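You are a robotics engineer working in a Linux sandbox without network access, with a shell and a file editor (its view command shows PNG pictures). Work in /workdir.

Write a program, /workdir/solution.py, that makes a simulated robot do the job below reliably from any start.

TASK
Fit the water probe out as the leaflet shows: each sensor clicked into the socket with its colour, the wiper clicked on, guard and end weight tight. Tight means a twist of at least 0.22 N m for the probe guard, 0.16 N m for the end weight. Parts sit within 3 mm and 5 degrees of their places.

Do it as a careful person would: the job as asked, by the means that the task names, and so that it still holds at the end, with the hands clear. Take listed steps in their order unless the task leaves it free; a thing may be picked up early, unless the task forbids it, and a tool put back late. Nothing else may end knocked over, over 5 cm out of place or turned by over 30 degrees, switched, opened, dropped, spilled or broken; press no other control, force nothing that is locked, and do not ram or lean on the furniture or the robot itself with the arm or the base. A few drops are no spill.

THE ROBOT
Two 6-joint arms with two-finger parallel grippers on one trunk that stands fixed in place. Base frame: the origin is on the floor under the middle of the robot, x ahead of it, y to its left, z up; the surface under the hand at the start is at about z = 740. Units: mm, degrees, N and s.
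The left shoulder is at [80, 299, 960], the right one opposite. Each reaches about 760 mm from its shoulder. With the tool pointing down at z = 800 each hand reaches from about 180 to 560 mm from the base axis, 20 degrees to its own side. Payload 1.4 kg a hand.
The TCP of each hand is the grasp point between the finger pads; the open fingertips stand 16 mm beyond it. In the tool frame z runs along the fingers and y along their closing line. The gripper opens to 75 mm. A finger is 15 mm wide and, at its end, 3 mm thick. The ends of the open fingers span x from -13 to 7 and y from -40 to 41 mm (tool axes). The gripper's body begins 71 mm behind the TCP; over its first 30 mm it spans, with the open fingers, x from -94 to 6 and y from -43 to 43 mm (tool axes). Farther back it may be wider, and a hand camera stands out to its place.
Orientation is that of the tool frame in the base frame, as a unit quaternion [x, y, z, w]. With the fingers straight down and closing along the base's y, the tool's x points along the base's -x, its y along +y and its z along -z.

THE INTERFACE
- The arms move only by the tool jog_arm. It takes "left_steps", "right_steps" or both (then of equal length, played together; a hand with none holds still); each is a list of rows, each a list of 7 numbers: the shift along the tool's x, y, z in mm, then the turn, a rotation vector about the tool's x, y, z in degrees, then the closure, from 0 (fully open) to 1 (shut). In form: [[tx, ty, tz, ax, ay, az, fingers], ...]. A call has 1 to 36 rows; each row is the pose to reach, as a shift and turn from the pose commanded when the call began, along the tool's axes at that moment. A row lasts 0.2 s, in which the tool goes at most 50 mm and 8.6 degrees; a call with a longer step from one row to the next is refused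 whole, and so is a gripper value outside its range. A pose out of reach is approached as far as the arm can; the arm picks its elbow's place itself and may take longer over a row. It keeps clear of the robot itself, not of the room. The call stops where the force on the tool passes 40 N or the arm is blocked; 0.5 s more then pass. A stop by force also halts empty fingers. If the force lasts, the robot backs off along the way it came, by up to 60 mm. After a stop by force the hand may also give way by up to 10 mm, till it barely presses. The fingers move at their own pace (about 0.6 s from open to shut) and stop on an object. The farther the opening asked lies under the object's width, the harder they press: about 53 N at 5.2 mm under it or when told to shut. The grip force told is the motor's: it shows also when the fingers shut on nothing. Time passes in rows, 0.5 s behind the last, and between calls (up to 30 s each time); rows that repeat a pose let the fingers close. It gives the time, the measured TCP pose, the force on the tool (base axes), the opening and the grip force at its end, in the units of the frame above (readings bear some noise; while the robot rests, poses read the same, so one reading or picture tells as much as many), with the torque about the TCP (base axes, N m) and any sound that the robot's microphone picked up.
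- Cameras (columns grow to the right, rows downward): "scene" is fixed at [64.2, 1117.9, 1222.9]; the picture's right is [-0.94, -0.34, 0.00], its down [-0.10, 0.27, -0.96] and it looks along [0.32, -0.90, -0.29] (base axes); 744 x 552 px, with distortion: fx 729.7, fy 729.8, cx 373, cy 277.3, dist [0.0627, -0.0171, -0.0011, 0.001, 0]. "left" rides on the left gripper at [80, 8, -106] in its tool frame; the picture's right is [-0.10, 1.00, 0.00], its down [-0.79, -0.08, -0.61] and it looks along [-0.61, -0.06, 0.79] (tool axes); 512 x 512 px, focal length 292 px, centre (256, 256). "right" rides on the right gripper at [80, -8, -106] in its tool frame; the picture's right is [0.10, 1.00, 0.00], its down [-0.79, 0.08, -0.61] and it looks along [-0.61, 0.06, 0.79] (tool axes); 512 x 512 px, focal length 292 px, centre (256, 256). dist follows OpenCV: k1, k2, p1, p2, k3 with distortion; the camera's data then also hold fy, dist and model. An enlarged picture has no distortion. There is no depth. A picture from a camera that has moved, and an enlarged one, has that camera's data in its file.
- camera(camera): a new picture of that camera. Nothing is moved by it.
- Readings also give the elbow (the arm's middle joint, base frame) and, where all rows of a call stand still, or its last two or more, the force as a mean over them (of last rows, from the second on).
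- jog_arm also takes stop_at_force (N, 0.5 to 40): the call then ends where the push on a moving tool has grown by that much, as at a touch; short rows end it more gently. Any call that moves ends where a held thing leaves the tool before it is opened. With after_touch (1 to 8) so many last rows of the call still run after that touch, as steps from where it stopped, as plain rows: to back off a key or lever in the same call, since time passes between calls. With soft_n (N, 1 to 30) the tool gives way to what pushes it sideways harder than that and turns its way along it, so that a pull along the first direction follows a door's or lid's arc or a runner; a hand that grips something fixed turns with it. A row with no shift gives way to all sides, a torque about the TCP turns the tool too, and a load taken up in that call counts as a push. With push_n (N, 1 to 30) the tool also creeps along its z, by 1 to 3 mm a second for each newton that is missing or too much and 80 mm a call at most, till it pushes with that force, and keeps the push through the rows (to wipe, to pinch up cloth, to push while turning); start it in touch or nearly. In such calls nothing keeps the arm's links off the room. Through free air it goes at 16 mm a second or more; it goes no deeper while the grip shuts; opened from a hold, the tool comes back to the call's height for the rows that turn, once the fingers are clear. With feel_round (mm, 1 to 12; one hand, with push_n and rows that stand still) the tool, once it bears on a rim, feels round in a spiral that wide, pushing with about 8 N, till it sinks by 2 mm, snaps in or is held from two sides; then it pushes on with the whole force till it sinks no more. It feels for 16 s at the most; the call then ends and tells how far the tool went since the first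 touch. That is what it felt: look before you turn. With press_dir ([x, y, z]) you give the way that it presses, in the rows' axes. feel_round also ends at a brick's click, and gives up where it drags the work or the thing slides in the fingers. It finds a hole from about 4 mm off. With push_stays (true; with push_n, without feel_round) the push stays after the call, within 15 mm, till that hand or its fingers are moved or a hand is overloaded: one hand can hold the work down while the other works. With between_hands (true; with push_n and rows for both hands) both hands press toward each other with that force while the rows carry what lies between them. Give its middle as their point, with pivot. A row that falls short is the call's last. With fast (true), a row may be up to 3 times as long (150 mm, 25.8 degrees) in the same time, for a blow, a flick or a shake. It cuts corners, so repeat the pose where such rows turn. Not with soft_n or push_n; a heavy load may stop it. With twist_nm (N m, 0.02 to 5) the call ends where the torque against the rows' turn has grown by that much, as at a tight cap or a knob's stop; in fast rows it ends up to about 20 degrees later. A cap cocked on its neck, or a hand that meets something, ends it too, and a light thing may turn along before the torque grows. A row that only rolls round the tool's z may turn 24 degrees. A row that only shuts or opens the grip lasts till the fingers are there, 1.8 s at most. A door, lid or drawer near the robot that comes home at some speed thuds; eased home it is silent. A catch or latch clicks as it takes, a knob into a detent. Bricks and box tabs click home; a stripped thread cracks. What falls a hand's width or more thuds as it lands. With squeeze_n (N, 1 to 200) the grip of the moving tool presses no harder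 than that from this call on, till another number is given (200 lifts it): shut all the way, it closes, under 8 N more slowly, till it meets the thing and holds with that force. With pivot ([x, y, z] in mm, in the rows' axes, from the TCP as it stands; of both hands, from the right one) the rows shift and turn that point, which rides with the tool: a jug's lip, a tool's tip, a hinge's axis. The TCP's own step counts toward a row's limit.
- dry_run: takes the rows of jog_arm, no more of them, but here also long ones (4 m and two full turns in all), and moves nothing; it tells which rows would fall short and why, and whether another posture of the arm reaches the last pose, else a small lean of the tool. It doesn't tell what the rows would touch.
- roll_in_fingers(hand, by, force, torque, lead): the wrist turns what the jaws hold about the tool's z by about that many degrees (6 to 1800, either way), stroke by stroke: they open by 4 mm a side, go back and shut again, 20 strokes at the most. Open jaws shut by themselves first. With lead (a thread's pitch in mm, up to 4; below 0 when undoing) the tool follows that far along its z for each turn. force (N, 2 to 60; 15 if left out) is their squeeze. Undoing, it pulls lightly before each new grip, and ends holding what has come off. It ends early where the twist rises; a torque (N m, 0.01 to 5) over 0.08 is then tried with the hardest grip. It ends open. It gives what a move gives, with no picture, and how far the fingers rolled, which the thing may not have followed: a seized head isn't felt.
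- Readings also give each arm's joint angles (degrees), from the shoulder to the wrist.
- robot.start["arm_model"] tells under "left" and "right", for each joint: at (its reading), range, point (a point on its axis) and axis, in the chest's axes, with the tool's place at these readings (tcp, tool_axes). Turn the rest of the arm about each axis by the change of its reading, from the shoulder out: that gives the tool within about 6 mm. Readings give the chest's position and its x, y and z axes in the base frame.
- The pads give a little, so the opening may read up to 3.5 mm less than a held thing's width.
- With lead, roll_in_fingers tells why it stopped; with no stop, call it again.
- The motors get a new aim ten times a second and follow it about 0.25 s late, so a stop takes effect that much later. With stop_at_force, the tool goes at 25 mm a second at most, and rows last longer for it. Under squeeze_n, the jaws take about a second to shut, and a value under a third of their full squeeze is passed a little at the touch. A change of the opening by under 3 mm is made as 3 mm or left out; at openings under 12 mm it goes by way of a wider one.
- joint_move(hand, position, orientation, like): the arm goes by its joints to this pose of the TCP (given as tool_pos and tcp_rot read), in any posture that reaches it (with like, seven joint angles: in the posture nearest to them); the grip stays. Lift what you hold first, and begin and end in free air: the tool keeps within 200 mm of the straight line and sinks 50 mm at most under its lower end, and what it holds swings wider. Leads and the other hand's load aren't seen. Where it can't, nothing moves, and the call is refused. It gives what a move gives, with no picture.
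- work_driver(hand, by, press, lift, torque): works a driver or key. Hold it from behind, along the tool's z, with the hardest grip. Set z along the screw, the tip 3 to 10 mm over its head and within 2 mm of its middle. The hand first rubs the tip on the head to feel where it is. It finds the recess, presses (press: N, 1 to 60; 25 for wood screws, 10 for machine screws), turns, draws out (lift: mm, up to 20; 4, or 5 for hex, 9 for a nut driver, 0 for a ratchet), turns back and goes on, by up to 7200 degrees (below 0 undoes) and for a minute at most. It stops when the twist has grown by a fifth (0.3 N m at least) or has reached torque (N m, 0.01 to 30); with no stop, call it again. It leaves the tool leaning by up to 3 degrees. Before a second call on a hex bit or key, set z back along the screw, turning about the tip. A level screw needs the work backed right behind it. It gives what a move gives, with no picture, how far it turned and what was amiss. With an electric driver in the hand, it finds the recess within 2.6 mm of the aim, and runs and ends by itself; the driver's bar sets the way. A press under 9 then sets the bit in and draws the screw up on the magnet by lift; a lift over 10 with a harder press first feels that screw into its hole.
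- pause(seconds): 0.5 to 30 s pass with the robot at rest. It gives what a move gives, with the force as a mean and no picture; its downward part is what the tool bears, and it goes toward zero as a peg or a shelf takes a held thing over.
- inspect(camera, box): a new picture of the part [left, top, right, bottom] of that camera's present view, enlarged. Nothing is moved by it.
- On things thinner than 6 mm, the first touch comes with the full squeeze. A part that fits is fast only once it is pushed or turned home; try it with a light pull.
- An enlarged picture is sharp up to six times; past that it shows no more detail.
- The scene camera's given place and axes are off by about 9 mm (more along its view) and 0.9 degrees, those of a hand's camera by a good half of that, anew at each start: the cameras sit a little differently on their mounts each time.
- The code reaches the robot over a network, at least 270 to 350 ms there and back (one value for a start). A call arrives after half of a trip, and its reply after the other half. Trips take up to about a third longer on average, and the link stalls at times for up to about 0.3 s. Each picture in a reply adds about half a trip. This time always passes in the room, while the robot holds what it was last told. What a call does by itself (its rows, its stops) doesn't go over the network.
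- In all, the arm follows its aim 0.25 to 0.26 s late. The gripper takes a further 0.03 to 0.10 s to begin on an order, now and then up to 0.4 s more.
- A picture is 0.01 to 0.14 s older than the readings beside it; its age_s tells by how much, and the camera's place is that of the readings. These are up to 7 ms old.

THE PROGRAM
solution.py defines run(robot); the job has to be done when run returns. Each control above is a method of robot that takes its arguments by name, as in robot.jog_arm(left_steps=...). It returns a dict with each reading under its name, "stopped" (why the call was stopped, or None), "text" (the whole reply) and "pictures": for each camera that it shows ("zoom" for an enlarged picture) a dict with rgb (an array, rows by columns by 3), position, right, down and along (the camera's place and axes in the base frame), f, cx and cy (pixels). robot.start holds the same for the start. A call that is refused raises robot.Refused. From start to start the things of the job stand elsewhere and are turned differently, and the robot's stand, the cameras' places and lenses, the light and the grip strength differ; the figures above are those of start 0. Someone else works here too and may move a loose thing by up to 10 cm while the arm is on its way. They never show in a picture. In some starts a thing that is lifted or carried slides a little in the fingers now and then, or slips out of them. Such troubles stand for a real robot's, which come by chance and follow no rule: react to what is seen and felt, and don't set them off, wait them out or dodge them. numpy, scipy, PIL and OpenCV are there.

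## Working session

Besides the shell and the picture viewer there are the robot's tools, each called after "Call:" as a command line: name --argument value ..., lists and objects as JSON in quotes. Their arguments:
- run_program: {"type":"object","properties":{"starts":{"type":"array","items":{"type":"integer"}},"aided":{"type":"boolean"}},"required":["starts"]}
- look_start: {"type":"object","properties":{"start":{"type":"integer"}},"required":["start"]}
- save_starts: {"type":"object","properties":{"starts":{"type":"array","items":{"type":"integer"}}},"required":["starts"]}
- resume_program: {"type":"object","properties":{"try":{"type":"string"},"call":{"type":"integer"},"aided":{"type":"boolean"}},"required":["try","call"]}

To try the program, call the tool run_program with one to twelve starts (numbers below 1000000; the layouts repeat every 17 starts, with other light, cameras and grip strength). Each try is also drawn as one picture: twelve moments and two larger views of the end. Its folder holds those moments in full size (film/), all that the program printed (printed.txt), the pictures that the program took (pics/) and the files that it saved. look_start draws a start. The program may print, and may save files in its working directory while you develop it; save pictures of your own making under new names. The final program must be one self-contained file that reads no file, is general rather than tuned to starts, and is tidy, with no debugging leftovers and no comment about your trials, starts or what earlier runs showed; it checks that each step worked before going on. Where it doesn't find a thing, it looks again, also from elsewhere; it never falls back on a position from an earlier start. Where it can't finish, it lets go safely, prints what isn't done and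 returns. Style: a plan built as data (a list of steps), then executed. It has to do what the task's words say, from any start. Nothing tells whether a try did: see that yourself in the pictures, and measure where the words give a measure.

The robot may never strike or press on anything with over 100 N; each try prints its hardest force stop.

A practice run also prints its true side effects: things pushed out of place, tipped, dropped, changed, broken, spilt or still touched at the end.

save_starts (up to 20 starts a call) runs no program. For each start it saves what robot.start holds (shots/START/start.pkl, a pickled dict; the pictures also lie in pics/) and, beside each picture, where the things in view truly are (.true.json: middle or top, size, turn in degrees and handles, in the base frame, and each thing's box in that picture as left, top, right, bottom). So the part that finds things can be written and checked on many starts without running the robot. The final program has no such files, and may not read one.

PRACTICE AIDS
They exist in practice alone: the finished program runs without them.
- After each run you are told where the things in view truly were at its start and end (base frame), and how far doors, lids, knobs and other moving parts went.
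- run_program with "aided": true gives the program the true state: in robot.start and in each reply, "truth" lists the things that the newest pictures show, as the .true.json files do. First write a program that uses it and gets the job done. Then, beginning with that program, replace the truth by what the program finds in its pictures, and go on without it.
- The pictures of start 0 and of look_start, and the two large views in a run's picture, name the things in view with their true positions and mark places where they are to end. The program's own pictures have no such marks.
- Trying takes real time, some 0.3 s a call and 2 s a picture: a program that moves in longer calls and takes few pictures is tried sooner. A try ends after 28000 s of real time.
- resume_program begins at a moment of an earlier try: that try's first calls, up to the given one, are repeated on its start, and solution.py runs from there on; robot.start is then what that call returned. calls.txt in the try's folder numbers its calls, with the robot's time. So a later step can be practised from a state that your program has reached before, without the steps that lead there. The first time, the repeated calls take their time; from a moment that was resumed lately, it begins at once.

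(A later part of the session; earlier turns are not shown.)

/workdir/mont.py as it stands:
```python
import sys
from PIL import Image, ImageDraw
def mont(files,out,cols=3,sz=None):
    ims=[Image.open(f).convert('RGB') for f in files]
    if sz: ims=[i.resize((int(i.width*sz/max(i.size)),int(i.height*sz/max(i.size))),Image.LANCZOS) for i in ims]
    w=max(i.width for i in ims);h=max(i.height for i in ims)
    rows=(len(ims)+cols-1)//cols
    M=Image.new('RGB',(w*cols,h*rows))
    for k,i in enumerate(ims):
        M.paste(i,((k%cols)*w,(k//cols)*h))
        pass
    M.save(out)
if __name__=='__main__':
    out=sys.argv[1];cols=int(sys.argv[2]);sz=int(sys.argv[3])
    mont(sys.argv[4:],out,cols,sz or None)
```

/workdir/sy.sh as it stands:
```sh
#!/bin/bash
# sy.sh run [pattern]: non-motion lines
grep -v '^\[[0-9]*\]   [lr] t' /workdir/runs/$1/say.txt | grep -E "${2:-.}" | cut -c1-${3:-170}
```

Call:
run_program --starts '[99,100,101,102,103,104]' --aided true

```text
start 99: the program ran to its end; ended at 1842 s after 1038 calls; force stops 0; side effects: none; picture: runs/071_start99/film.png
truly, at the start (base frame, mm): bumper ring middle [624.0, 99.0, 745.0], turned -109.0 degrees; green oxygen sensor middle [327.0, 582.0, 783.0], turned -45.0 degrees; blue acidity sensor middle [353.0, 556.0, 783.0], turned -45.0 degrees; yellow turbidity sensor middle [378.0, 531.0, 783.0], turned -45.0 degrees; red conductivity sensor middle [404.0, 505.0, 783.0], turned -45.0 degrees; wiper shaft middle [429.0, 480.0, 795.0], turned -45.0 degrees; wiper brush middle [462.0, 447.0, 780.0], turned -45.0 degrees; probe guard middle [568.0, 272.0, 769.0], turned 107.0 degrees; end weight middle [318.0, 211.0, 750.0], turned 52.0 degrees; funnel lid middle [92.0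, 735.0, 753.0], turned -45.0 degrees; silicone bung middle [4.0, 732.0, 753.0], turned -45.0 degrees; sensor holder middle [394.0, 515.0, 765.0], turned -45.0 degrees; filter funnel middle [11.0, 824.0, 779.0], turned -45.0 degrees
truly, at the end (base frame, mm): bumper ring middle [424.0, 368.0, 830.0], turned -72.0 degrees; green oxygen sensor middle [441.0, 368.0, 877.0], turned -80.0 degrees; blue acidity sensor middle [408.0, 368.0, 877.0], turned -84.0 degrees; yellow turbidity sensor middle [424.0, 384.0, 877.0], turned -103.0 degrees; red conductivity sensor middle [424.0, 351.0, 877.0], turned -50.0 degrees; wiper shaft middle [424.0, 368.0, 889.0], turned -34.0 degrees; wiper brush middle [429.0, 363.0, 931.0], turned -45.0 degrees; probe guard middle [424.0, 368.0, 902.0], turned 28.0 degrees; end weight middle [424.0, 368.0, 971.0], turned 144.0 degrees; sensor holder middle [394.0, 515.0, 765.0], turned -45.0 degrees; funnel lid middle [92.0, 735.0, 753.0], turned -45.0 degrees
Trying again: the wiper shaft slipped out of the fingers.
Trying again: the wiper brush has not clicked in.
Trying again: the probe guard slipped out of the fingers.
Trying again: the end weight slipped out of the fingers.
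The probe is fitted out.

start 100: the program ran to its end; ended at 2541 s after 1339 calls; force stops 0; side effects: none; picture: runs/071_start100/film.png
truly, at the start (base frame, mm): bumper ring middle [580.0, -181.0, 745.0], turned -71.0 degrees; green oxygen sensor middle [436.0, 372.0, 783.0], turned -59.0 degrees; blue acidity sensor middle [455.0, 341.0, 783.0], turned -59.0 degrees; yellow turbidity sensor middle [474.0, 310.0, 783.0], turned -59.0 degrees; red conductivity sensor middle [493.0, 279.0, 783.0], turned -59.0 degrees; wiper shaft middle [511.0, 249.0, 795.0], turned -59.0 degrees; wiper brush middle [536.0, 209.0, 780.0], turned -59.0 degrees; probe guard middle [611.0, -53.0, 769.0], turned 21.0 degrees; end weight middle [371.0, -285.0, 750.0], turned -47.0 degrees; sensor holder middle [485.0, 291.0, 765.0], turned -59.0 degrees
truly, at the end (base frame, mm): bumper ring middle [560.0, 60.0, 830.0], turned -49.0 degrees; green oxygen sensor middle [572.0, 48.0, 877.0], turned -95.0 degrees; blue acidity sensor middle [548.0, 71.0, 877.0], turned -109.0 degrees; yellow turbidity sensor middle [572.0, 71.0, 877.0], turned -139.0 degrees; red conductivity sensor middle [548.0, 48.0, 877.0], turned -73.0 degrees; wiper shaft middle [583.0, 165.0, 746.0], turned -113.0 degrees; wiper brush middle [536.0, 209.0, 780.0], turned -59.0 degrees; probe guard middle [560.0, 60.0, 902.0], turned 162.0 degrees; end weight middle [560.0, 60.0, 971.0], turned -18.0 degrees
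Trying again: the bumper ring is not where it was.
Trying again: the wiper shaft slipped out of the fingers.
Trying again: neither hand can take the wiper shaft.
Trying again: the wiper shaft is not where it was.
Trying again: the wiper shaft is not where it was.
Trying again: the wiper shaft is not where it was.
GAVEUP wiper shaft the wiper shaft cannot be reached
Trying again: the probe guard slipped out of the fingers.
Trying again: the end weight slipped out of the fingers.
Trying again: the probe is not to be made out.
Trying again: the right hand finds no free way.
Trying again: the right hand finds no free way.
Trying again: the right hand finds no free way.
GAVEUP end weight the right hand finds no free way
Not done: wiper shaft, wiper brush, end weight.

start 101: the program ran to its end; ended at 1855 s after 999 calls; force stops 1, the hardest at 44 N; side effects: none; picture: runs/071_start101/film.png
truly, at the start (base frame, mm): bumper ring middle [603.0, -249.0, 745.0], turned 18.0 degrees; green oxygen sensor middle [437.0, 287.0, 783.0], turned -82.0 degrees; blue acidity sensor middle [442.0, 251.0, 783.0], turned -82.0 degrees; yellow turbidity sensor middle [447.0, 215.0, 783.0], turned -82.0 degrees; red conductivity sensor middle [451.0, 180.0, 783.0], turned -82.0 degrees; wiper shaft middle [456.0, 144.0, 795.0], turned -82.0 degrees; wiper brush middle [462.0, 98.0, 780.0], turned -82.0 degrees; probe guard middle [424.0, -241.0, 769.0], turned 57.0 degrees; end weight middle [527.0, -431.0, 750.0], turned -124.0 degrees; silicone bung middle [520.0, 515.0, 753.0], turned -90.0 degrees; sensor holder middle [450.0, 194.0, 765.0], turned -82.0 degrees; funnel lid middle [585.0, 455.0, 753.0], turned -90.0 degrees; filter funnel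 middle [590.0, 575.0, 779.0], turned -90.0 degrees; suction flask middle [555.0, 697.0, 795.0], turned -90.0 degrees
truly, at the end (base frame, mm): bumper ring middle [561.0, -40.0, 830.0], turned 38.0 degrees; green oxygen sensor middle [572.0, -52.0, 877.0], turned -116.0 degrees; blue acidity sensor middle [548.0, -29.0, 877.0], turned -121.0 degrees; yellow turbidity sensor middle [572.0, -29.0, 877.0], turned -144.0 degrees; red conductivity sensor middle [548.0, -52.0, 877.0], turned -93.0 degrees; wiper shaft middle [560.0, -40.0, 889.0], turned -175.0 degrees; wiper brush middle [560.0, -47.0, 931.0], turned -90.0 degrees; probe guard middle [560.0, -40.0, 902.0], turned -171.0 degrees; end weight middle [560.0, -40.0, 971.0], turned -88.0 degrees
Trying again: the wiper shaft slipped out of the fingers.
Trying again: the wiper shaft is not where it was.
Trying again: the probe guard slipped out of the fingers.
Trying again: the end weight slipped out of the fingers.
Trying again: the end weight has slid in the fingers.
Trying again: the end weight is not where it was.
The probe is fitted out.

start 102: the program ran to its end; ended at 1384 s after 769 calls; force stops 1, the hardest at 41 N; side effects: none; picture: runs/071_start102/film.png
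truly, at the start (base frame, mm): bumper ring middle [564.0, 150.0, 745.0], turned 98.0 degrees; green oxygen sensor middle [425.0, 318.0, 783.0], turned -117.0 degrees; blue acidity sensor middle [409.0, 286.0, 783.0], turned -117.0 degrees; yellow turbidity sensor middle [392.0, 254.0, 783.0], turned -117.0 degrees; red conductivity sensor middle [376.0, 222.0, 783.0], turned -117.0 degrees; wiper shaft middle [360.0, 190.0, 795.0], turned -117.0 degrees; wiper brush middle [338.0, 148.0, 780.0], turned -117.0 degrees; probe guard middle [497.0, -343.0, 769.0], turned -101.0 degrees; end weight middle [432.0, -19.0, 750.0], turned 49.0 degrees; sensor holder middle [382.0, 234.0, 765.0], turned -117.0 degrees; funnel lid middle [535.0, 505.0, 753.0], turned -90.0 degrees; silicone bung middle [470.0, 565.0, 753.0], turned -90.0 degrees
truly, at the end (base frame, mm): bumper ring middle [510.0, 9.0, 830.0], turned 74.0 degrees; green oxygen sensor middle [522.0, -2.0, 877.0], turned -142.0 degrees; blue acidity sensor middle [498.0, 21.0, 877.0], turned -123.0 degrees; yellow turbidity sensor middle [522.0, 21.0, 877.0], turned -150.0 degrees; red conductivity sensor middle [498.0, -2.0, 877.0], turned -110.0 degrees; wiper shaft middle [286.0, 68.0, 746.0], turned -177.0 degrees; wiper brush middle [338.0, 148.0, 780.0], turned -117.0 degrees; probe guard middle [510.0, 10.0, 902.0], turned -145.0 degrees; end weight middle [510.0, 10.0, 971.0], turned 51.0 degrees; silicone bung middle [470.0, 565.0, 753.0], turned -90.0 degrees; sensor holder middle [382.0, 234.0, 765.0], turned -117.0 degrees
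Trying again: the wiper shaft slipped out of the fingers.
Trying again: the probe is not to be made out.
Trying again: the probe is not to be made out.
Trying again: the probe is not to be made out.
Trying again: the probe is not to be made out.
GAVEUP wiper shaft the probe is not to be made out
Trying again: the probe guard slipped out of the fingers.
Trying again: the end weight slipped out of the fingers.
Not done: wiper shaft, wiper brush.

start 103: the program ran to its end; ended at 1870 s after 1070 calls; force stops 0; side effects: none; picture: runs/071_start103/film.png
truly, at the start (base frame, mm): bumper ring middle [406.0, -75.0, 745.0], turned -94.0 degrees; green oxygen sensor middle [581.0, 258.0, 783.0], turned -111.0 degrees; blue acidity sensor middle [568.0, 225.0, 783.0], turned -111.0 degrees; yellow turbidity sensor middle [555.0, 191.0, 783.0], turned -111.0 degrees; red conductivity sensor middle [542.0, 158.0, 783.0], turned -111.0 degrees; wiper shaft middle [529.0, 124.0, 795.0], turned -111.0 degrees; wiper brush middle [512.0, 81.0, 780.0], turned -111.0 degrees; probe guard middle [328.0, -255.0, 769.0], turned 126.0 degrees; end weight middle [666.0, -392.0, 750.0], turned -179.0 degrees; silicone bung middle [470.0, 465.0, 753.0], turned -90.0 degrees; filter funnel middle [540.0, 525.0, 779.0], turned -90.0 degrees; funnel lid middle [535.0, 405.0, 753.0], turned -90.0 degrees; suction flask middle [505.0, 647.0, 795.0], turned -90.0 degrees
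truly, at the end (base frame, mm): bumper ring middle [510.0, -91.0, 830.0], turned -107.0 degrees; green oxygen sensor middle [522.0, -102.0, 877.0], turned -144.0 degrees; blue acidity sensor middle [498.0, -79.0, 877.0], turned -150.0 degrees; yellow turbidity sensor middle [522.0, -79.0, 877.0], turned -171.0 degrees; red conductivity sensor middle [498.0, -102.0, 877.0], turned -118.0 degrees; wiper shaft middle [334.0, 111.0, 746.0], turned 135.0 degrees; wiper brush middle [512.0, 81.0, 780.0], turned -111.0 degrees; probe guard middle [510.0, -90.0, 902.0], turned -122.0 degrees; end weight middle [510.0, -90.0, 971.0], turned -142.0 degrees; silicone bung middle [470.0, 465.0, 753.0], turned -90.0 degrees
Trying again: the wiper shaft slipped out of the fingers.
Trying again: the wiper shaft is not where it was.
Trying again: the wiper shaft is not where it was.
Trying again: the wiper shaft is not where it was.
Trying again: the wiper shaft is not where it was.
GAVEUP wiper shaft the wiper shaft is not where it was
Trying again: the probe guard slipped out of the fingers.
Trying again: the end weight slipped out of the fingers.
Not done: wiper shaft, wiper brush.

start 104: the program ran to its end; ended at 2244 s after 1198 calls; force stops 0; side effects: wj guard on the floor; picture: runs/071_start104/film.png
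truly, at the start (base frame, mm): bumper ring middle [405.0, -367.0, 745.0], turned 98.0 degrees; green oxygen sensor middle [593.0, 307.0, 783.0], turned -117.0 degrees; blue acidity sensor middle [577.0, 274.0, 783.0], turned -117.0 degrees; yellow turbidity sensor middle [561.0, 242.0, 783.0], turned -117.0 degrees; red conductivity sensor middle [545.0, 210.0, 783.0], turned -117.0 degrees; wiper shaft middle [529.0, 178.0, 795.0], turned -117.0 degrees; wiper brush middle [508.0, 136.0, 780.0], turned -117.0 degrees; probe guard middle [535.0, -234.0, 769.0], turned -64.0 degrees; end weight middle [439.0, -75.0, 750.0], turned -114.0 degrees; silicone bung middle [520.0, 565.0, 753.0], turned -90.0 degrees; funnel lid middle [585.0, 505.0, 753.0], turned -90.0 degrees; filter funnel middle [590.0, 625.0, 779.0], turned -90.0 degrees
truly, at the end (base frame, mm): bumper ring middle [559.0, 10.0, 830.0], turned 95.0 degrees; green oxygen sensor middle [572.0, -2.0, 877.0], turned -146.0 degrees; blue acidity sensor middle [548.0, 21.0, 877.0], turned -152.0 degrees; yellow turbidity sensor middle [572.0, 21.0, 877.0], turned -180.0 degrees; red conductivity sensor middle [548.0, -2.0, 877.0], turned -123.0 degrees; wiper shaft middle [666.0, 128.0, 746.0], turned 14.0 degrees; wiper brush middle [508.0, 136.0, 780.0], turned -117.0 degrees; probe guard middle [89.0, -1273.0, 29.0], turned -17.0 degrees; end weight middle [439.0, -75.0, 750.0], turned -114.0 degrees
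Trying again: the bumper ring slipped out of the fingers.
Trying again: the wiper shaft slipped out of the fingers.
Trying again: neither hand can take the wiper shaft.
Trying again: neither hand can take the wiper shaft.
Trying again: neither hand can take the wiper shaft.
Trying again: neither hand can take the wiper shaft.
GAVEUP wiper shaft the wiper shaft cannot be reached
Trying again: the probe guard slipped out of the fingers.
Trying again: the probe guard is nowhere to be seen.
Trying again: the probe guard is nowhere to be seen.
Trying again: the probe guard is not where it was.
Trying again: the probe guard is nowhere to be seen.
GAVEUP probe guard the probe guard is not where it was
Not done: wiper shaft, wiper brush, probe guard, end weight.
```

```bash
cd /workdir && f(){ ./sy.sh 071_start$1 "$2" 140 | awk -F'[][]' -v a=$3 -v b=$4 '$2>=a && $2<=b' | sed 's/wiper shaft/S/; s/end weight/W/; s/TROUBLE/TR/'; }; echo 100; f 100 'DROPPED|TROUBLE|choice|gripped|look ' 900 2000 | tail -14; f 100 'rel|probe end|probe None|gauge|lowered|stroke' 1250 1400 | tail -8; echo 102; f 102 'DROPPED|TROUBLE|choice|gripped|look |probe wiper|rel' 240 480 | head -24; echo 103;  f 103 'DROPPED|TROUBLE|choice|gripped|look ' 240 760 | head -22
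```

```text
100
[1030] TR the W slipped out of the fingers ('T', 394, -67, 740, 116, 180)
[1180] choice W right 10 27 True
[1182] look W 0.85 [395.05 -69.77 760.2 ] [ 3.42  4.58 -0.7 ] [-0.26  0.39 -0.  ] ('T', 394, -67, 740, 116, 180)
[1184] look W 0.88 [394.84 -69.96 759.41] [-0.21 -0.19 -0.79] [ 0.06 -0.06 -0.  ] ('T', 394, -67, 740, 116, 180)
[1186] gripped 54.3 [-0.48  0.48  0.67]
[1203] choice W right 1 20 False
[1205] look W 0.79 [ 357.93 -120.12  769.58] [10.23 12.73  1.86] [-0.21 -0.18 -1.04] ('T', 352, -111, 729, 34, 90)
[1207] look W 0.82 [ 357.98 -121.04  769.74] [ 0.05 -0.92  0.17] [-0.02 -0.01 -0.22] ('T', 352, -111, 729, 34, 90)
[1210] gripped 54.3 [-0.59 -0.26  1.13]
[1335] TR the probe is not to be made out ('T', 560, 60, 960, -15, 0)
[1335] TR the right hand finds no free way ('T', 560, 60, 960, -15, 0)
[1335] TR the right hand finds no free way ('T', 560, 60, 960, -15, 0)
[1335] TR the right hand finds no free way ('T', 560, 60, 960, -15, 0)
[1335] TR the right hand finds no free way ('T', 560, 60, 960, -15, 0)
[1319] gauge W 0.98 [-0.31  0.04  1.23] [-0.03  0.01 -0.01] ('T', 560, 60, 961, -159, 0)
[1323] stroke 55.4 0 0.08 False ('T', 560, 60, 961, 90, 0)
[1326] probe None 0.36 [-3.51 -0.55 -1.87] [ 0.01  0.02 -0.  ]
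[1327] probe None 0.99 [ 2.29 -2.13  0.08] [-0.05 -0.06  0.  ]
[1327] gauge W 1.0 [-0.09  0.06  0.63] [-0.09 -0.    0.  ] ('T', 560, 60, 961, 90, 0)
[1331] stroke 55.4 5 -0.43 True ('T', 560, 60, 960, -15, 0)
[1334] probe None 0.45 [ 2.63  2.79 -2.82] [-0.02  0.07 -0.  ]
[1335] probe None 0.43 [-1.43 -2.16  3.89] [-0.01  0.32  0.  ]
102
[244] rel [ 1.8 -0.5 35.2  0.9  0.6] ('T', 498, 24, 873, -127, 2)
[246] rel [ 1.4 -0.1 14.7 -0.3 -0.6] ('T', 498, 23, 853, -127, 1)
[248] rel [-0.1  0.5 13.5 -0.2 -0.4] ('T', 498, 22, 852, -127, 1)
[250] rel [-0.5  0.4 17.5  0.4  0.4] ('T', 498, 21, 855, -127, 1)
[256] rel [-0.9 -0.4 10.4  0.6  0.4] ('T', 498, 21, 848, -126, 1)
[261] rel [-0.4 -0.5  1.   0.8  0.9] ('T', 498, 22, 839, -124, 1)
[273] choice S right 0 22 False
[276] look S 0.94 [365.64 191.74 743.3 ] [-1.4   1.42 -0.7 ] [-0.24  0.46 -0.  ] ('T', 360, 190, 744, -117, 0)
[278] look S 0.98 [364.17 190.55 745.36] [-1.47 -1.19  2.06] [ 0.5  -0.14 -0.1 ] ('T', 360, 190, 744, -117, 0)
[282] gripped 10.3 [ 0.71 -0.17  0.17]
[289] DROPPED S ('T', 286, 61, 738, -177, 90)
[289] TR the S slipped out of the fingers ('T', 286, 61, 738, -177, 90)
[315] choice S left 5 10 False
[318] look S 0.95 [286.86 112.96 743.66] [-0.36 -0.83 -2.34] [-0.31 -0.01 -0.11] ('T', 286, 61, 738, -177, 90)
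[320] look S 0.94 [286.89 111.63 745.99] [-0.04 -1.19 -0.01] [1.18 0.05 0.03] ('T', 286, 61, 738, -177, 90)
[328] gripped 10.6 [ 5.68 -3.74  1.76]
[333] probe S 0.0 [0. 0. 0.] [0. 0. 0.]
[334] probe S 0.0 [0. 0. 0.] [0. 0. 0.]
[334] TR the probe is not to be made out ('T', 508, 8, 933, -13, 0)
[336] probe S 0.0 [0. 0. 0.] [0. 0. 0.]
[337] probe S 0.0 [0. 0. 0.] [0. 0. 0.]
[337] TR the probe is not to be made out ('T', 509, 7, 934, -13, 1)
[339] probe S 0.0 [0. 0. 0.] [0. 0. 0.]
[340] probe S 0.0 [0. 0. 0.] [0. 0. 0.]
103
[243] choice S right 0 24 False
[246] look S 0.94 [531.15 129.13 741.83] [ 5.38  0.18 -2.17] [ 0.42 -0.08 -0.01] ('T', 529, 124, 744, -111, 0)
[248] look S 0.98 [531.12 128.5  744.23] [-0.03 -0.62  2.4 ] [ 0.24 -0.28 -0.05] ('T', 529, 124, 744, -111, 0)
[251] gripped 10.4 [ 0.38 -0.32  0.07]
[259] DROPPED S ('T', 334, 111, 738, 135, 90)
[259] TR the S slipped out of the fingers ('T', 334, 111, 738, 135, 90)
[326] choice S right 9 18 True
[328] look S 0.4 [370.58 149.72 748.43] [ 0.39 -0.96  2.43] [ 0.25 -0.22  2.76] ('T', 334, 111, 738, 135, 90)
[330] look S 0.3 [373.37 152.49 746.8 ] [0.35 0.24 0.8 ] [-0.1   0.09 -0.47] ('T', 334, 111, 738, 135, 90)
[330] TR the S is not where it was ('T', 334, 111, 738, 135, 90)
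[394] choice S right 9 19 True
[396] look S 0.47 [379.07 157.54 743.3 ] [ 7.79  8.31 -2.7 ] [ 1.33 -1.29  2.26] ('T', 334, 111, 738, 135, 90)
[398] look S 0.3 [373.33 152.66 746.96] [-0.58  0.34  0.96] [ 0.16 -0.15  0.11] ('T', 334, 111, 738, 135, 90)
[398] TR the S is not where it was ('T', 334, 111, 738, 135, 90)
[462] choice S right 9 18 True
[464] look S 0.47 [381.88 160.86 741.  ] [11.29 10.45 -5.  ] [-0.09  0.09  1.57] ('T', 334, 111, 738, 135, 90)
[466] look S 0.39 [374.01 153.73 746.72] [-2.05 -1.12  0.72] [-0.83  0.79 -0.5 ] ('T', 334, 111, 738, 135, 90)
[466] TR the S is not where it was ('T', 334, 111, 738, 135, 90)
[566] choice S right 9 19 True
[568] look S 0.48 [375.32 156.24 743.73] [ 5.37  6.   -2.27] [-0.39  0.39  2.06] ('T', 334, 111, 738, 135, 90)
[570] look S 0.34 [370.97 149.15 747.64] [-2.32 -4.97  1.64] [-0.27  0.25 -2.09] ('T', 334, 111, 738, 135, 90)
[570] TR the S is not where it was ('T', 334, 111, 738, 135, 90)
```

```bash
cd /workdir && for s in 99 101 100 104; do ./sy.sh 071_start$s 'choice wiper shaft|DROPPED wiper|look wiper shaft|TROUBLE.*shaft' 120 | sed 's/wiper shaft/S/' | tail -n +4 | cut -c1-75 | tr '\n' '|' | cut -c1-700; echo; done; python3 mont.py /tmp/m.png 4 380 runs/071_start103/dbg/0328* runs/071_start103/dbg/0330* $(ls runs/071_start100/dbg/*look_shaft* | tail -n +3 | head -2) runs/071_start100/dbg/1326* runs/071_start100/dbg/1327_probe* runs/071_start100/dbg/1334* runs/071_start100/dbg/1335*
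```

```text
[260] DROPPED S ('T', 431, 473, 743, -60, 12)|[260] TROUBLE the S slipped out of the fingers ('T', 431, 473, 743, -60, 12|[322] choice S left 1 23 False|[324] look S 0.91 [438.64 486.69 744.79] [ 2.36 14.73  1.33] [12.37 -1.24 1|[326] look S 0.99 [435.66 486.91 744.16] [-2.98  0.21 -0.63] [-0.18  0.55  |

[251] DROPPED S ('T', 254, -18, 738, 176, 90)|[251] TROUBLE the S slipped out of the fingers ('T', 254, -18, 738, 176, 90|[349] choice S right 6 20 True|[351] look S 0.5 [252.77  36.41 742.63] [-5.23 -0.12 -3.37] [ 0.09 -0.    0|[353] look S 0.7 [255.25  34.77 746.57] [ 2.31 -0.04  0.57] [ 0.51 -0.03 -0|[375] choice S right 3 15 False|[377] look S 0.94 [276.26  27.08 745.73] [-5.61 -4.49 -0.27] [ 0.54  0.26 -|[379] look S 0.08 [280.26  22.56 748.32] [ 3.86 -4.27  2.32] [-0.  -0.  -1.|[379] TROUBLE the S is not where it was ('T', 339, -80, 738, -154, 90)|[470] choice S left 15 20 True|[473] look S 0.69 [322.93 -51.1  734.84] [  7.91 -14.66 -11.16] [0.63 0.28 |[475] look S 0.82 [316.18 -37.36 

[353] DROPPED S ('T', 583, 165, 739, -113, 90)|[353] TROUBLE the S slipped out of the fingers ('T', 583, 165, 739, -113, 9|[453] TROUBLE neither hand can take the S ('T', 583, 165, 739, -113, 90)|[521] choice S left 7 19 True|[524] look S 0.38 [614.16 150.21 746.57] [-10.07  18.55   0.57] [ 0.02  0.0|[524] TROUBLE the S is not where it was ('T', 583, 165, 739, -113, 90)|[591] choice S left 9 18 True|[594] look S 0.39 [525.57 182.47 753.  ] [-95.46  58.88   7.  ] [  -0.12   |[594] TROUBLE the S is not where it was ('T', 583, 165, 739, -113, 90)|[653] choice S left 9 19 True|[656] look S 0.44 [634.34 141.   745.53] [ 5.05 10.43 -0.47] [-0.09 -0.25 -|[658] look S 0.12 [633.69 142.3  745.83] [ 0

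[296] DROPPED S ('T', 666, 128, 738, 14, 90)|[296] TROUBLE the S slipped out of the fingers ('T', 666, 128, 738, 14, 90)|[370] TROUBLE neither hand can take the S ('T', 666, 128, 738, 14, 90)|[440] TROUBLE neither hand can take the S ('T', 666, 128, 738, 14, 90)|[525] TROUBLE neither hand can take the S ('T', 666, 128, 738, 14, 90)|[596] TROUBLE neither hand can take the S ('T', 666, 128, 738, 14, 90)|[667] choice S left 25 5 True|[670] look S 0.81 [650.55 179.15 746.43] [ 5.08 -1.14  0.43] [ 0.83  0.21 -|[670] TROUBLE the S cannot be reached ('T', 666, 128, 738, 14, 90)|
```

View /tmp/m.png

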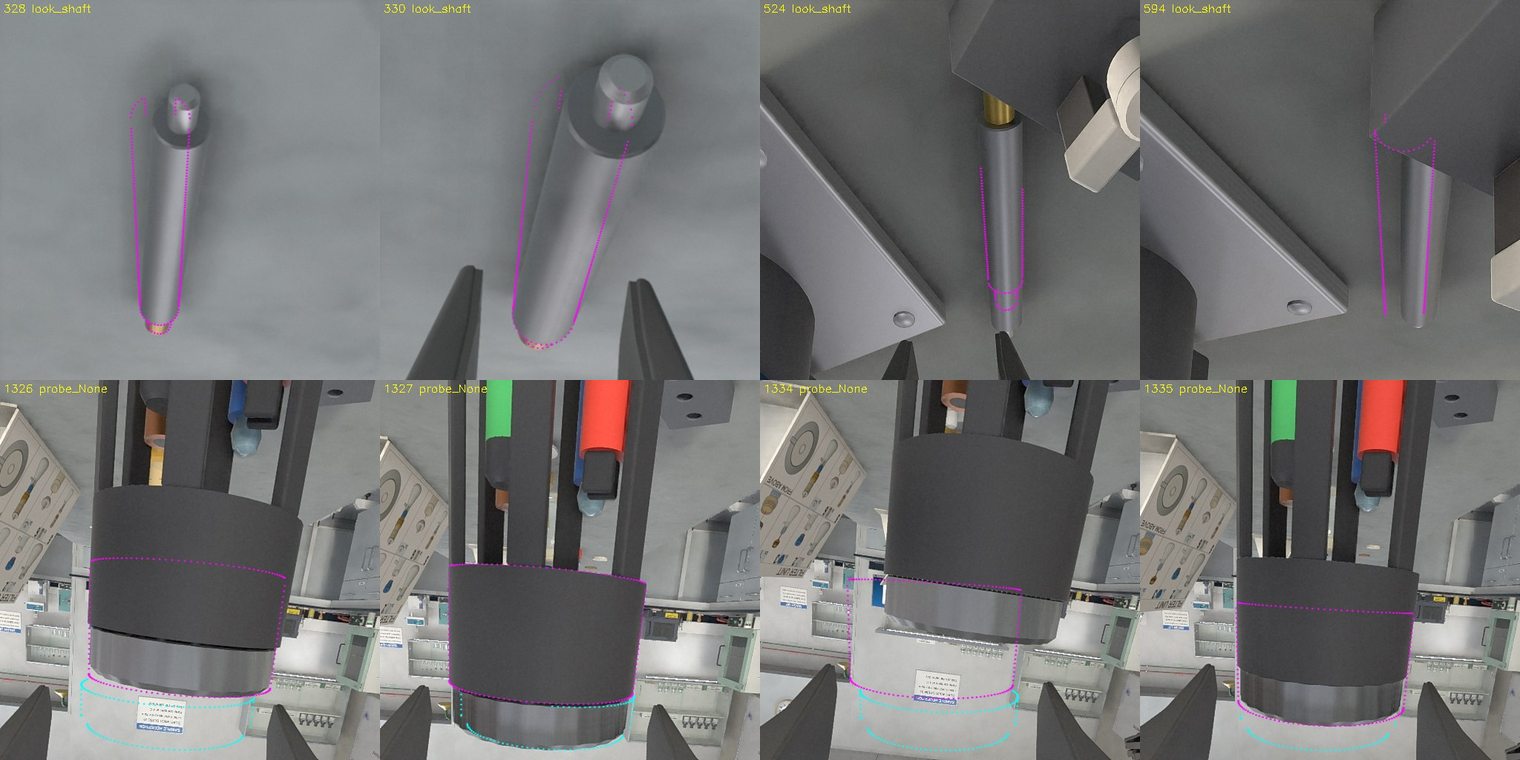

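```bash
cd /workdir && wc -l src/* && cat src/k_fit.py
```

```text
   118 src/a_geom.py
   187 src/b_shapes.py
   114 src/c_parts.py
   260 src/d_vision.py
   252 src/e_arm.py
   105 src/f_room.py
   117 src/g_kit.py
   249 src/h_look.py
   123 src/i_plan.py
   196 src/j_handle.py
   356 src/k_fit.py
    52 src/l_main.py
  2129 total


# ------------------------------------------------------------------ fitting the parts

THREAD_PITCH = 2.0
HARDEST_PUSH = 56
FINGERTIP = vec(6, 0, 16)


class Fitter(Handler):
    """Brings parts to the probe and makes them fast. seat_seen is where the last gauging saw the part's seat."""

    seat_seen = None

    def see_probe(self, hand, also=(), near=None):
        """The probe's pose as this hand sees it from where it is, and the picture, which shows these bodies too.
        near is where it was last seen while the arm is bent by a load."""
        at = self.things[PROBE].pose if near is None else near
        fitted = [KINDS[name] for name in self.fitted]
        whole = Group((self.things[PROBE].shape, pose()), *((part.shape, part.seat) for part in fitted))
        top = max([0] + [part.seat[2, 3] + 2 * part.middle[2] for part in fitted])
        low = min([max(top - 95, -28)] + [(body.pose - at)[2, 3] - 40 for body in also])
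        rims = [28 * heading(azimuth) + z * UP for azimuth in range(0, 360, 45) for z in (low, top)]
        for radius, enough in ((6 if near is None else 10, 0.55), (14, 0.45)):
            seen = Body(whole, at, slack(radius, 0.4))
            view = hand.view(np.vstack([apply(at, rims), *map(around, also)]))
            view.blockers += [body for body in self.room.others(PROBE, *self.fitted) if body not in also]
            score = settle(view, seen, radius, also)
            note("probe", view, [seen, *also], hand, hand.load, round(score, 2), (seen.pose - at)[:3, 3], rotvec_of(seen.pose @ inv(at)), fitted=list(self.fitted))  # DEV
            if score > enough:
                view.blockers.append(seen)
                return seen.pose, view
        raise Trouble("the probe is not to be made out")

    def see_seat(self, hand):
        """Measures the load and its seat in one picture. Returns the seat's pose."""
        part = KINDS[hand.load]
        probe, view = self.see_probe(hand, [Body(part.shape, hand.load_pose)])
        self.look_at_load(hand, view)
        say("rel", rel(hand, probe @ part.seat), true_rel(hand.load))  # DEV
        return probe @ part.seat

    def gauge(self, hand, name, highest, least=0.6):
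        """How far above its seat the part sits. If it agrees less than least with the picture, it is missing."""
        part = KINDS[name]
        probe, view = self.see_probe(hand, [self.things[name]])
        self.seat_seen = seat = probe @ part.seat
        trials = []
        for height, skew in itertools.product(np.arange(0, highest + 1, 1.5), part.skews):
            tilt = 0.4 + norm(skew[:2]) / 4
            trial = Body(part.shape, seat @ pose(height * UP, rotation(skew)), slack((0.5, 0.5, 1), (tilt, tilt, 3)))
            fit(view, trial, (1, 0.7, 0.5, 0.4))
            trials.append((view.agreement(trial)[0] - norm(skew) / 200, inv(seat) @ trial.pose))
        score, off = max(trials, key=lambda trial: trial[0])
        best = Body(part.shape, seat @ off)  # DEV
        note("gauge", view, [best], hand, name, round(view.agreement(best)[0], 2), (inv(seat) @ best.pose)[:3, 3], rotvec_of(inv(seat) @ best.pose), true_rel(name))  # DEV
        if score < least:
            self.miss(name)
            return None
        self.things[name].pose = self.seat_of(name) @ upright(off[2, 3] * UP, azimuth_of(off[:3, 0]))
        return off[2, 3]

    def tool_for(self, hand, seat, height):
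        """The tool pose, turned least from the present one, that holds the load this high above its seat."""
        at, now = seat @ pose((0, 0, height)), hand.load_pose
        if KINDS[hand.load].is_round:
            at = pose(at[:3, 3], rotation(swing(now[:3, 2], at[:3, 2])) @ now[:3, :3])
        return at @ inv(hand.held)

    def align(self, hand, height):
        """Brings the load this high above its seat. Returns the seat.
        Each correction ends with the same little motion, so that the joints' friction stays alike."""
        for _ in range(6):
            seat = self.see_seat(hand)
            goal = self.tool_for(hand, seat, height)
            off = (goal @ hand.held - hand.load_pose)[:3, 3]
            if norm(off[:2]) < 0.9 and abs(off[2]) < 2.5 and norm(rotvec_of(goal @ inv(hand.tool))) < 1.5:
                break
            hand.go(shifted(goal, 4 * UP + 2 * goal[:3, 1]), goal, stride=5)
        return seat

    def circle(self, hand, about, radius):
        """Bears down lightly and goes round this tool pose, so that the load drops into what it has just missed."""
        bearing = nudged(about, give(hand.side, about, -5 * UP))
        inward = azimuth_of(arm_base(hand.side) - about[:3, 3])
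        hand.move(*(shifted(bearing, radius * heading(inward + turn)) for turn in range(-30, 390, 30)), bearing)
        hand.ease_off()

    def enter(self, hand, seat, gate, below):
        """Lets the load down through one of its gates, and on to below if nothing holds it up.
        What is to drop to its seat only has to be centred, as a fingertip may keep it from going in."""
        part = KINDS[hand.load]
        inside = max(gate - 2, (gate + part.rest) / 2)
        for radius in (0, 2, 3.5, 5, 6.5):
            if radius:
                self.circle(hand, self.tool_for(hand, seat, gate - 2), radius)
            self.lower(hand, self.tool_for(hand, seat, max(below, gate - 12)), step=4)
            say("lowered", gate, radius, round(hand.height_over(seat), 1), hand.force, true_rel(hand.load))  # DEV
            if gate < part.blind:
                if hand.height_over(seat) < gate - 6:
                    return
                seat = shifted(seat, hand.force * (0.08, 0.08, 0))
                continue
            aside, height = hand.off(self.see_seat(hand))
            if height < inside and aside < 4.5 or part.let_go and radius and aside < 1.2:
                if below < gate - 12:
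                    self.lower(hand, self.tool_for(hand, seat, below), step=12)
                return
            if aside > 2.5:
                hand.go(self.tool_for(hand, seat, gate + 6), stride=5)
                seat = self.align(hand, gate + 4)
        raise Trouble(f"the {hand.load} does not go in")

    def insert(self, hand):
        """Takes the load over its seat and down through its gates, till it rests."""
        name, part = hand.load, KINDS[hand.load]
        choice = seating(self.room, hand, name, hand.grip)
        if choice.ease <= 0:
            raise Trouble(f"the {name} cannot be brought to its place")
        seat = self.seat_of(name)
        self.travel(hand, shifted(choice.tool, (part.gates[0] + 20 - part.let_go) * UP))
        for gate, below in zip(part.gates, [gate + 4 for gate in part.gates[1:]] + [part.rest - 1.5]):
            if gate > part.blind:
                seat = self.align(hand, gate + 4)
            self.enter(hand, seat, gate, below)

    def press(self, hand):
        """Pushes straight down, harder and harder, till it clicks or gives way; then takes the push back.
        The arm bends more than its readings tell, so the camera keeps the tool on its line.
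        Returns whether the load may have latched, as it has not merely slid."""
        line, eased, gone = hand.tool, hand.aim, np.zeros(3)
        first = probe = self.see_probe(hand)[0]
        try:
            for force in range(4, HARDEST_PUSH, 4):
                harder = nudged(hand.aim, give(hand.side, line, -4 * UP))
                if self.link.heard_click() or hand.move(shifted(harder, -0.8 * gone * (1, 1, 0)), stride=2, turn=1):
                    break
                probe, depth = self.see_probe(hand, near=probe)[0], gone[2]
                gone = (first @ inv(probe) @ hand.tool - line)[:3, 3]
                say("press", force, (hand.tool - line)[:3, 3], "true", gone, hand.force, self.link.heard_click())  # DEV
                if norm(gone[:2]) > 6 or depth - gone[2] > 2:
                    return False
                if force > 8 and depth - gone[2] > 0.65:
                    break
            return True
        finally:
            hand.move(shifted(eased, min(gone[2], 0) * UP), stride=4)

    def resists_pull(self, hand):
        """Whether the load stays where it is at a light pull."""
        line, eased, before = hand.tool, hand.aim, self.see_probe(hand)[0]
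        hand.move(shifted(line, 8 * UP), stride=2)
        risen = (before @ inv(self.see_probe(hand, near=before)[0]) @ hand.tool - line)[2, 3]
        say("pull", round(risen, 2), hand.force, true_rel(hand.load))  # DEV
        hand.move(eased, stride=2)
        return risen < 0.8 and not self.link.heard_pop()

    def look_on_probe(self, name):
        part = KINDS[name]
        choice = best_of(seating(self.room, hand, name, grip) for hand in self.hands for grip in part.grips)
        if choice:
            self.things[name] = Body(part.shape, self.seat_of(name))
            self.travel(choice.hand, self.stand_off(choice, name, 45, 15))
            self.gauge(choice.hand, name, part.gates[-1], least=0.72)

    def look_on_table(self, name):
        self.search([thing for thing in LOOSE if thing not in self.fitted], fallen=name)

    def find_again(self, name):
        """Looks for a part that is not where it was, first where the hands are."""
        at_probe = any(norm((hand.tool - self.seat_of(name))[:2, 3]) < 85 for hand in self.hands)
        for look in (self.look_on_probe, self.look_on_table)[::1 if at_probe else -1]:
            look(name)
            if name in self.things:
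                return
        raise Trouble(f"the {name} is nowhere to be seen")

    def height_of(self, hand, name, highest=9):
        height = self.gauge(hand, name, highest)
        if height is None:
            raise Trouble(f"the {name} is not on the probe")
        return height

    def tamp(self, name):
        """Presses the ring down with a fingertip on either side of the neck. Returns the hand."""
        seat = self.seat_of(name)
        self.things[name] = Body(KINDS[name].shape, seat)
        choice = best_of(holding(self.room, hand, name, seat, grip) for hand in self.hands for grip in TAMPS)
        if choice is None:
            raise Trouble(f"the {name} cannot be reached")
        hand = choice.hand
        hand.closure = 1 - choice.grip.opening / 75
        self.travel(hand, shifted(choice.tool, 28 * UP))
        tool = self.see_probe(hand)[0] @ inv(self.things[PROBE].pose) @ choice.tool
        self.reach(hand, shifted(tool, 24 * UP))
        self.lower(hand, shifted(tool, -11 * UP), step=4)
        hand.go(shifted(tool, 28 * UP), stride=12)
        return hand

    def slip_on(self, name):
        """Lets the ring go over the neck, down which it slides; if it sticks, it is pressed down."""
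        if not self.is_on_seat(name, 25):
            hand = self.take(name)
            say("engagement", apply(inv(hand.held), FINGERTIP)[2])  # DEV
            if apply(inv(hand.held), FINGERTIP)[2] < 1.2:
                self.put_down(hand, hand.origin)
                raise Trouble(f"the {name} sits too deep in the fingers")
            self.insert(hand)
            self.let_go(hand, self.seat_of(name), 14)
            height = self.gauge(hand, name, 24)
            if height is not None and height < 1.5:
                return
        if self.height_of(self.tamp(name), name, 24) > 1.5:
            raise Trouble(f"the {name} is stuck on the neck")

    def square_up(self, name):
        """Turns a part that is not round, and the shaft under it, till it points the way that the leaflet shows.
        Which way it points is seen from above."""
        hand = max(self.hands, key=lambda hand: (hand.grip in KINDS[name].grips, hand.tool[2, 3] < 1000))
        hand.closure = 1 - hand.grip.opening / 75
        for allowed in (2, 2, 2.5, 3, 3.5):
            self.travel(hand, backed(self.seat_of(name) @ hand.grip.tool, 15, 72))
            self.height_of(hand, name)
            off = inv(self.seat_of(name)) @ self.things[name].pose
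            skew = azimuth_of(off[:3, 0])
            if abs(skew) < allowed:
                return
            hand.go(backed(self.seat_seen @ off @ hand.grip.tool, 15, 25), stride=15)
            tool = self.see_probe(hand)[0] @ KINDS[name].seat @ off @ hand.grip.tool
            self.reach(hand, tool)
            hand.set_gap(0)
            hand.move(turned(hand.aim, -skew * UP, (tool @ inv(hand.grip.tool))[:3, 3]), rest=1)
            hand.set_gap(hand.grip.opening)
            self.withdraw(hand)
        raise Trouble(f"the {name} points the wrong way")

    def push_home(self, name):
        """Sets the part into its socket and presses till it is heard to click or resists a pull.
        A rod that does neither is left standing there, to be gripped anew."""
        hand = self.take(name)
        self.link.sounds = ""
        self.insert(hand)
        for _ in range(5):
            may_hold = self.press(hand)
            clicked = self.link.heard_click()
            aside, height = (0, 0) if clicked else hand.off(self.see_seat(hand))
            if aside > 4.5 or angle_between(hand.load_pose[:3, 2], UP) > 6 and not clicked:
                break
            if clicked or may_hold and height < 2.5 and self.resists_pull(hand):
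                self.let_go(hand, self.seat_of(name))
                if self.height_of(hand, name) < (2 if clicked else 0.9) and not self.link.heard_pop():
                    return
                break
            self.link.sounds = ""
        if hand.load in RODS and aside < 2 and height < 5:
            self.failed.append((hand, hand.grip))
            self.let_go(hand, hand.load_pose)
        raise Trouble(f"the {name} has not clicked in")

    def click_in(self, name):
        if not (self.link.heard_click() and self.is_on_seat(name, 2)):
            self.push_home(name)
        if not KINDS[name].is_round:
            self.square_up(name)
            if self.link.heard_pop():
                raise Trouble(f"the {name} has come loose")

    def turn(self, hand, axis, angle, **options):
        """Turns the command clockwise about the vertical through axis, following the thread down."""
        turns = np.linspace(0, angle, 1 + int(np.ceil(angle / 7)))[1:]
        return hand.move(*(shifted(turned(hand.aim, -turn * UP, axis), -turn / 360 * THREAD_PITCH * UP)
                           for turn in turns), turn=7.1, **options)

    def tighten(self, hand, axis, twist):
        """Turns on in small steps. Returns whether the torque has shown well over this twist several times."""
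        shown = 0
        for _ in range(10):
            self.turn(hand, axis, 3, rest=2)
            shown += hand.twist_about(axis) > twist + 0.2
            say("twist", round(hand.twist_about(axis), 2))  # DEV
            if shown == 3:
                return True
        return False

    def screw_on(self, name):
        """Sets the part on its thread, turns it a little so that it stays, and screws it home."""
        part, hand = KINDS[name], None
        if not self.is_on_seat(name, part.rest + 1):
            hand = self.take(name)
            self.insert(hand)
            axis = hand.load_pose[:3, 3]
            ahead = [turned(hand.tool, -turn * UP, axis) for turn in range(5, 50, 5)]
            self.turn(hand, axis, 5 * np.cumprod(self.room.ease(hand, ahead, 75) > 10).sum() + 1)
            self.let_go(hand, self.seat_of(name) @ pose((0, 0, part.rest)))
        self.screw_home(name, hand)

    def screw_home(self, name, hand):
        """Turns the part stroke by stroke till it is down on its seat and tight."""
        part = KINDS[name]
        sweep = best_of(sweeps(self.room, self.hands, name, hand))
        if sweep is None:
            raise Trouble(f"there is no room to turn the {name}")
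        hand, axis = sweep.hand, self.seat_of(name)[:3, 3]
        hand.closure, start = 0, shifted(sweep.tool, part.rest * UP)
        self.travel(hand, backed(start, 50, 10))
        self.reach(hand, backed(start, 15, 0), tries=1)
        tight = False
        for _ in range(int(3 * 360 * part.rest / THREAD_PITCH / sweep.goal)):
            height = self.height_of(hand, name)
            if tight and height < 1.2:
                return self.withdraw(hand)
            axis = self.seat_seen[:3, 3]
            start = shifted(sweep.tool, axis - self.seat_of(name)[:3, 3] + height * UP)
            self.reach(hand, start, within=1.2, tries=2)
            hand.set_gap(0, squeeze_n=150 * part.twist + 5)
            stopped = self.turn(hand, axis, sweep.goal, twist_nm=0.3)
            left = sweep.goal - wrap(azimuth_of(start[:3, 1]) - azimuth_of(hand.tool[:3, 1]))
            say("stroke", hand.gap, round(left), round(hand.twist_about(axis), 2), bool(stopped), true_rel(name))  # DEV
            tight = bool(stopped) and left > 30 and self.tighten(hand, axis, part.twist)
            hand.set_gap(75)
            back = wrap(azimuth_of(start[:3, 1]) - azimuth_of(hand.tool[:3, 1]))
            way_back = [turned(start, -turn * UP, axis) for turn in np.linspace(back, 0, 2 + int(back / 6))]
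            hand.move(*way_back, turn=7.1, rest=1)
        raise Trouble(f"the {name} does not get tight")

    def tick_off(self, name):
        self.fitted.append(name)
        self.things[name].pose = self.seat_of(name)

    def back_out(self, hand):
        """Takes the load straight up, if it is among its gates."""
        aside, height = hand.off(self.seat_of(hand.load))
        rise = KINDS[hand.load].gates[0] + 20 - height
        if aside < 30 and rise > 0:
            hand.go(shifted(hand.tool, rise * UP), stride=6)

    def get_free(self, for_good=False):
        """Takes the hands out of whatever they were at. A load goes back where it stood, unless it is a light one
        that can be fitted as it is held."""
        for hand in self.hands:
            if hand.load:
                self.back_out(hand)
                if for_good or isinstance(KINDS[hand.load], Screw) or hand.grip not in KINDS[hand.load].grips:
                    self.put_down(hand, hand.origin)
            elif hand.closure > 0.9:
                hand.set_gap(min(hand.gap + 20, 75), squeeze_n=200)
                self.withdraw(hand)

    def stand_back(self):
        """Puts back what a hand still holds, and parks the hands."""
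        for _ in range(3):
            with contextlib.suppress(Trouble):
                self.get_free(for_good=True)
        for hand in self.hands:
            with contextlib.suppress(Trouble):
                self.drive(hand, lookout(hand, 50))
```

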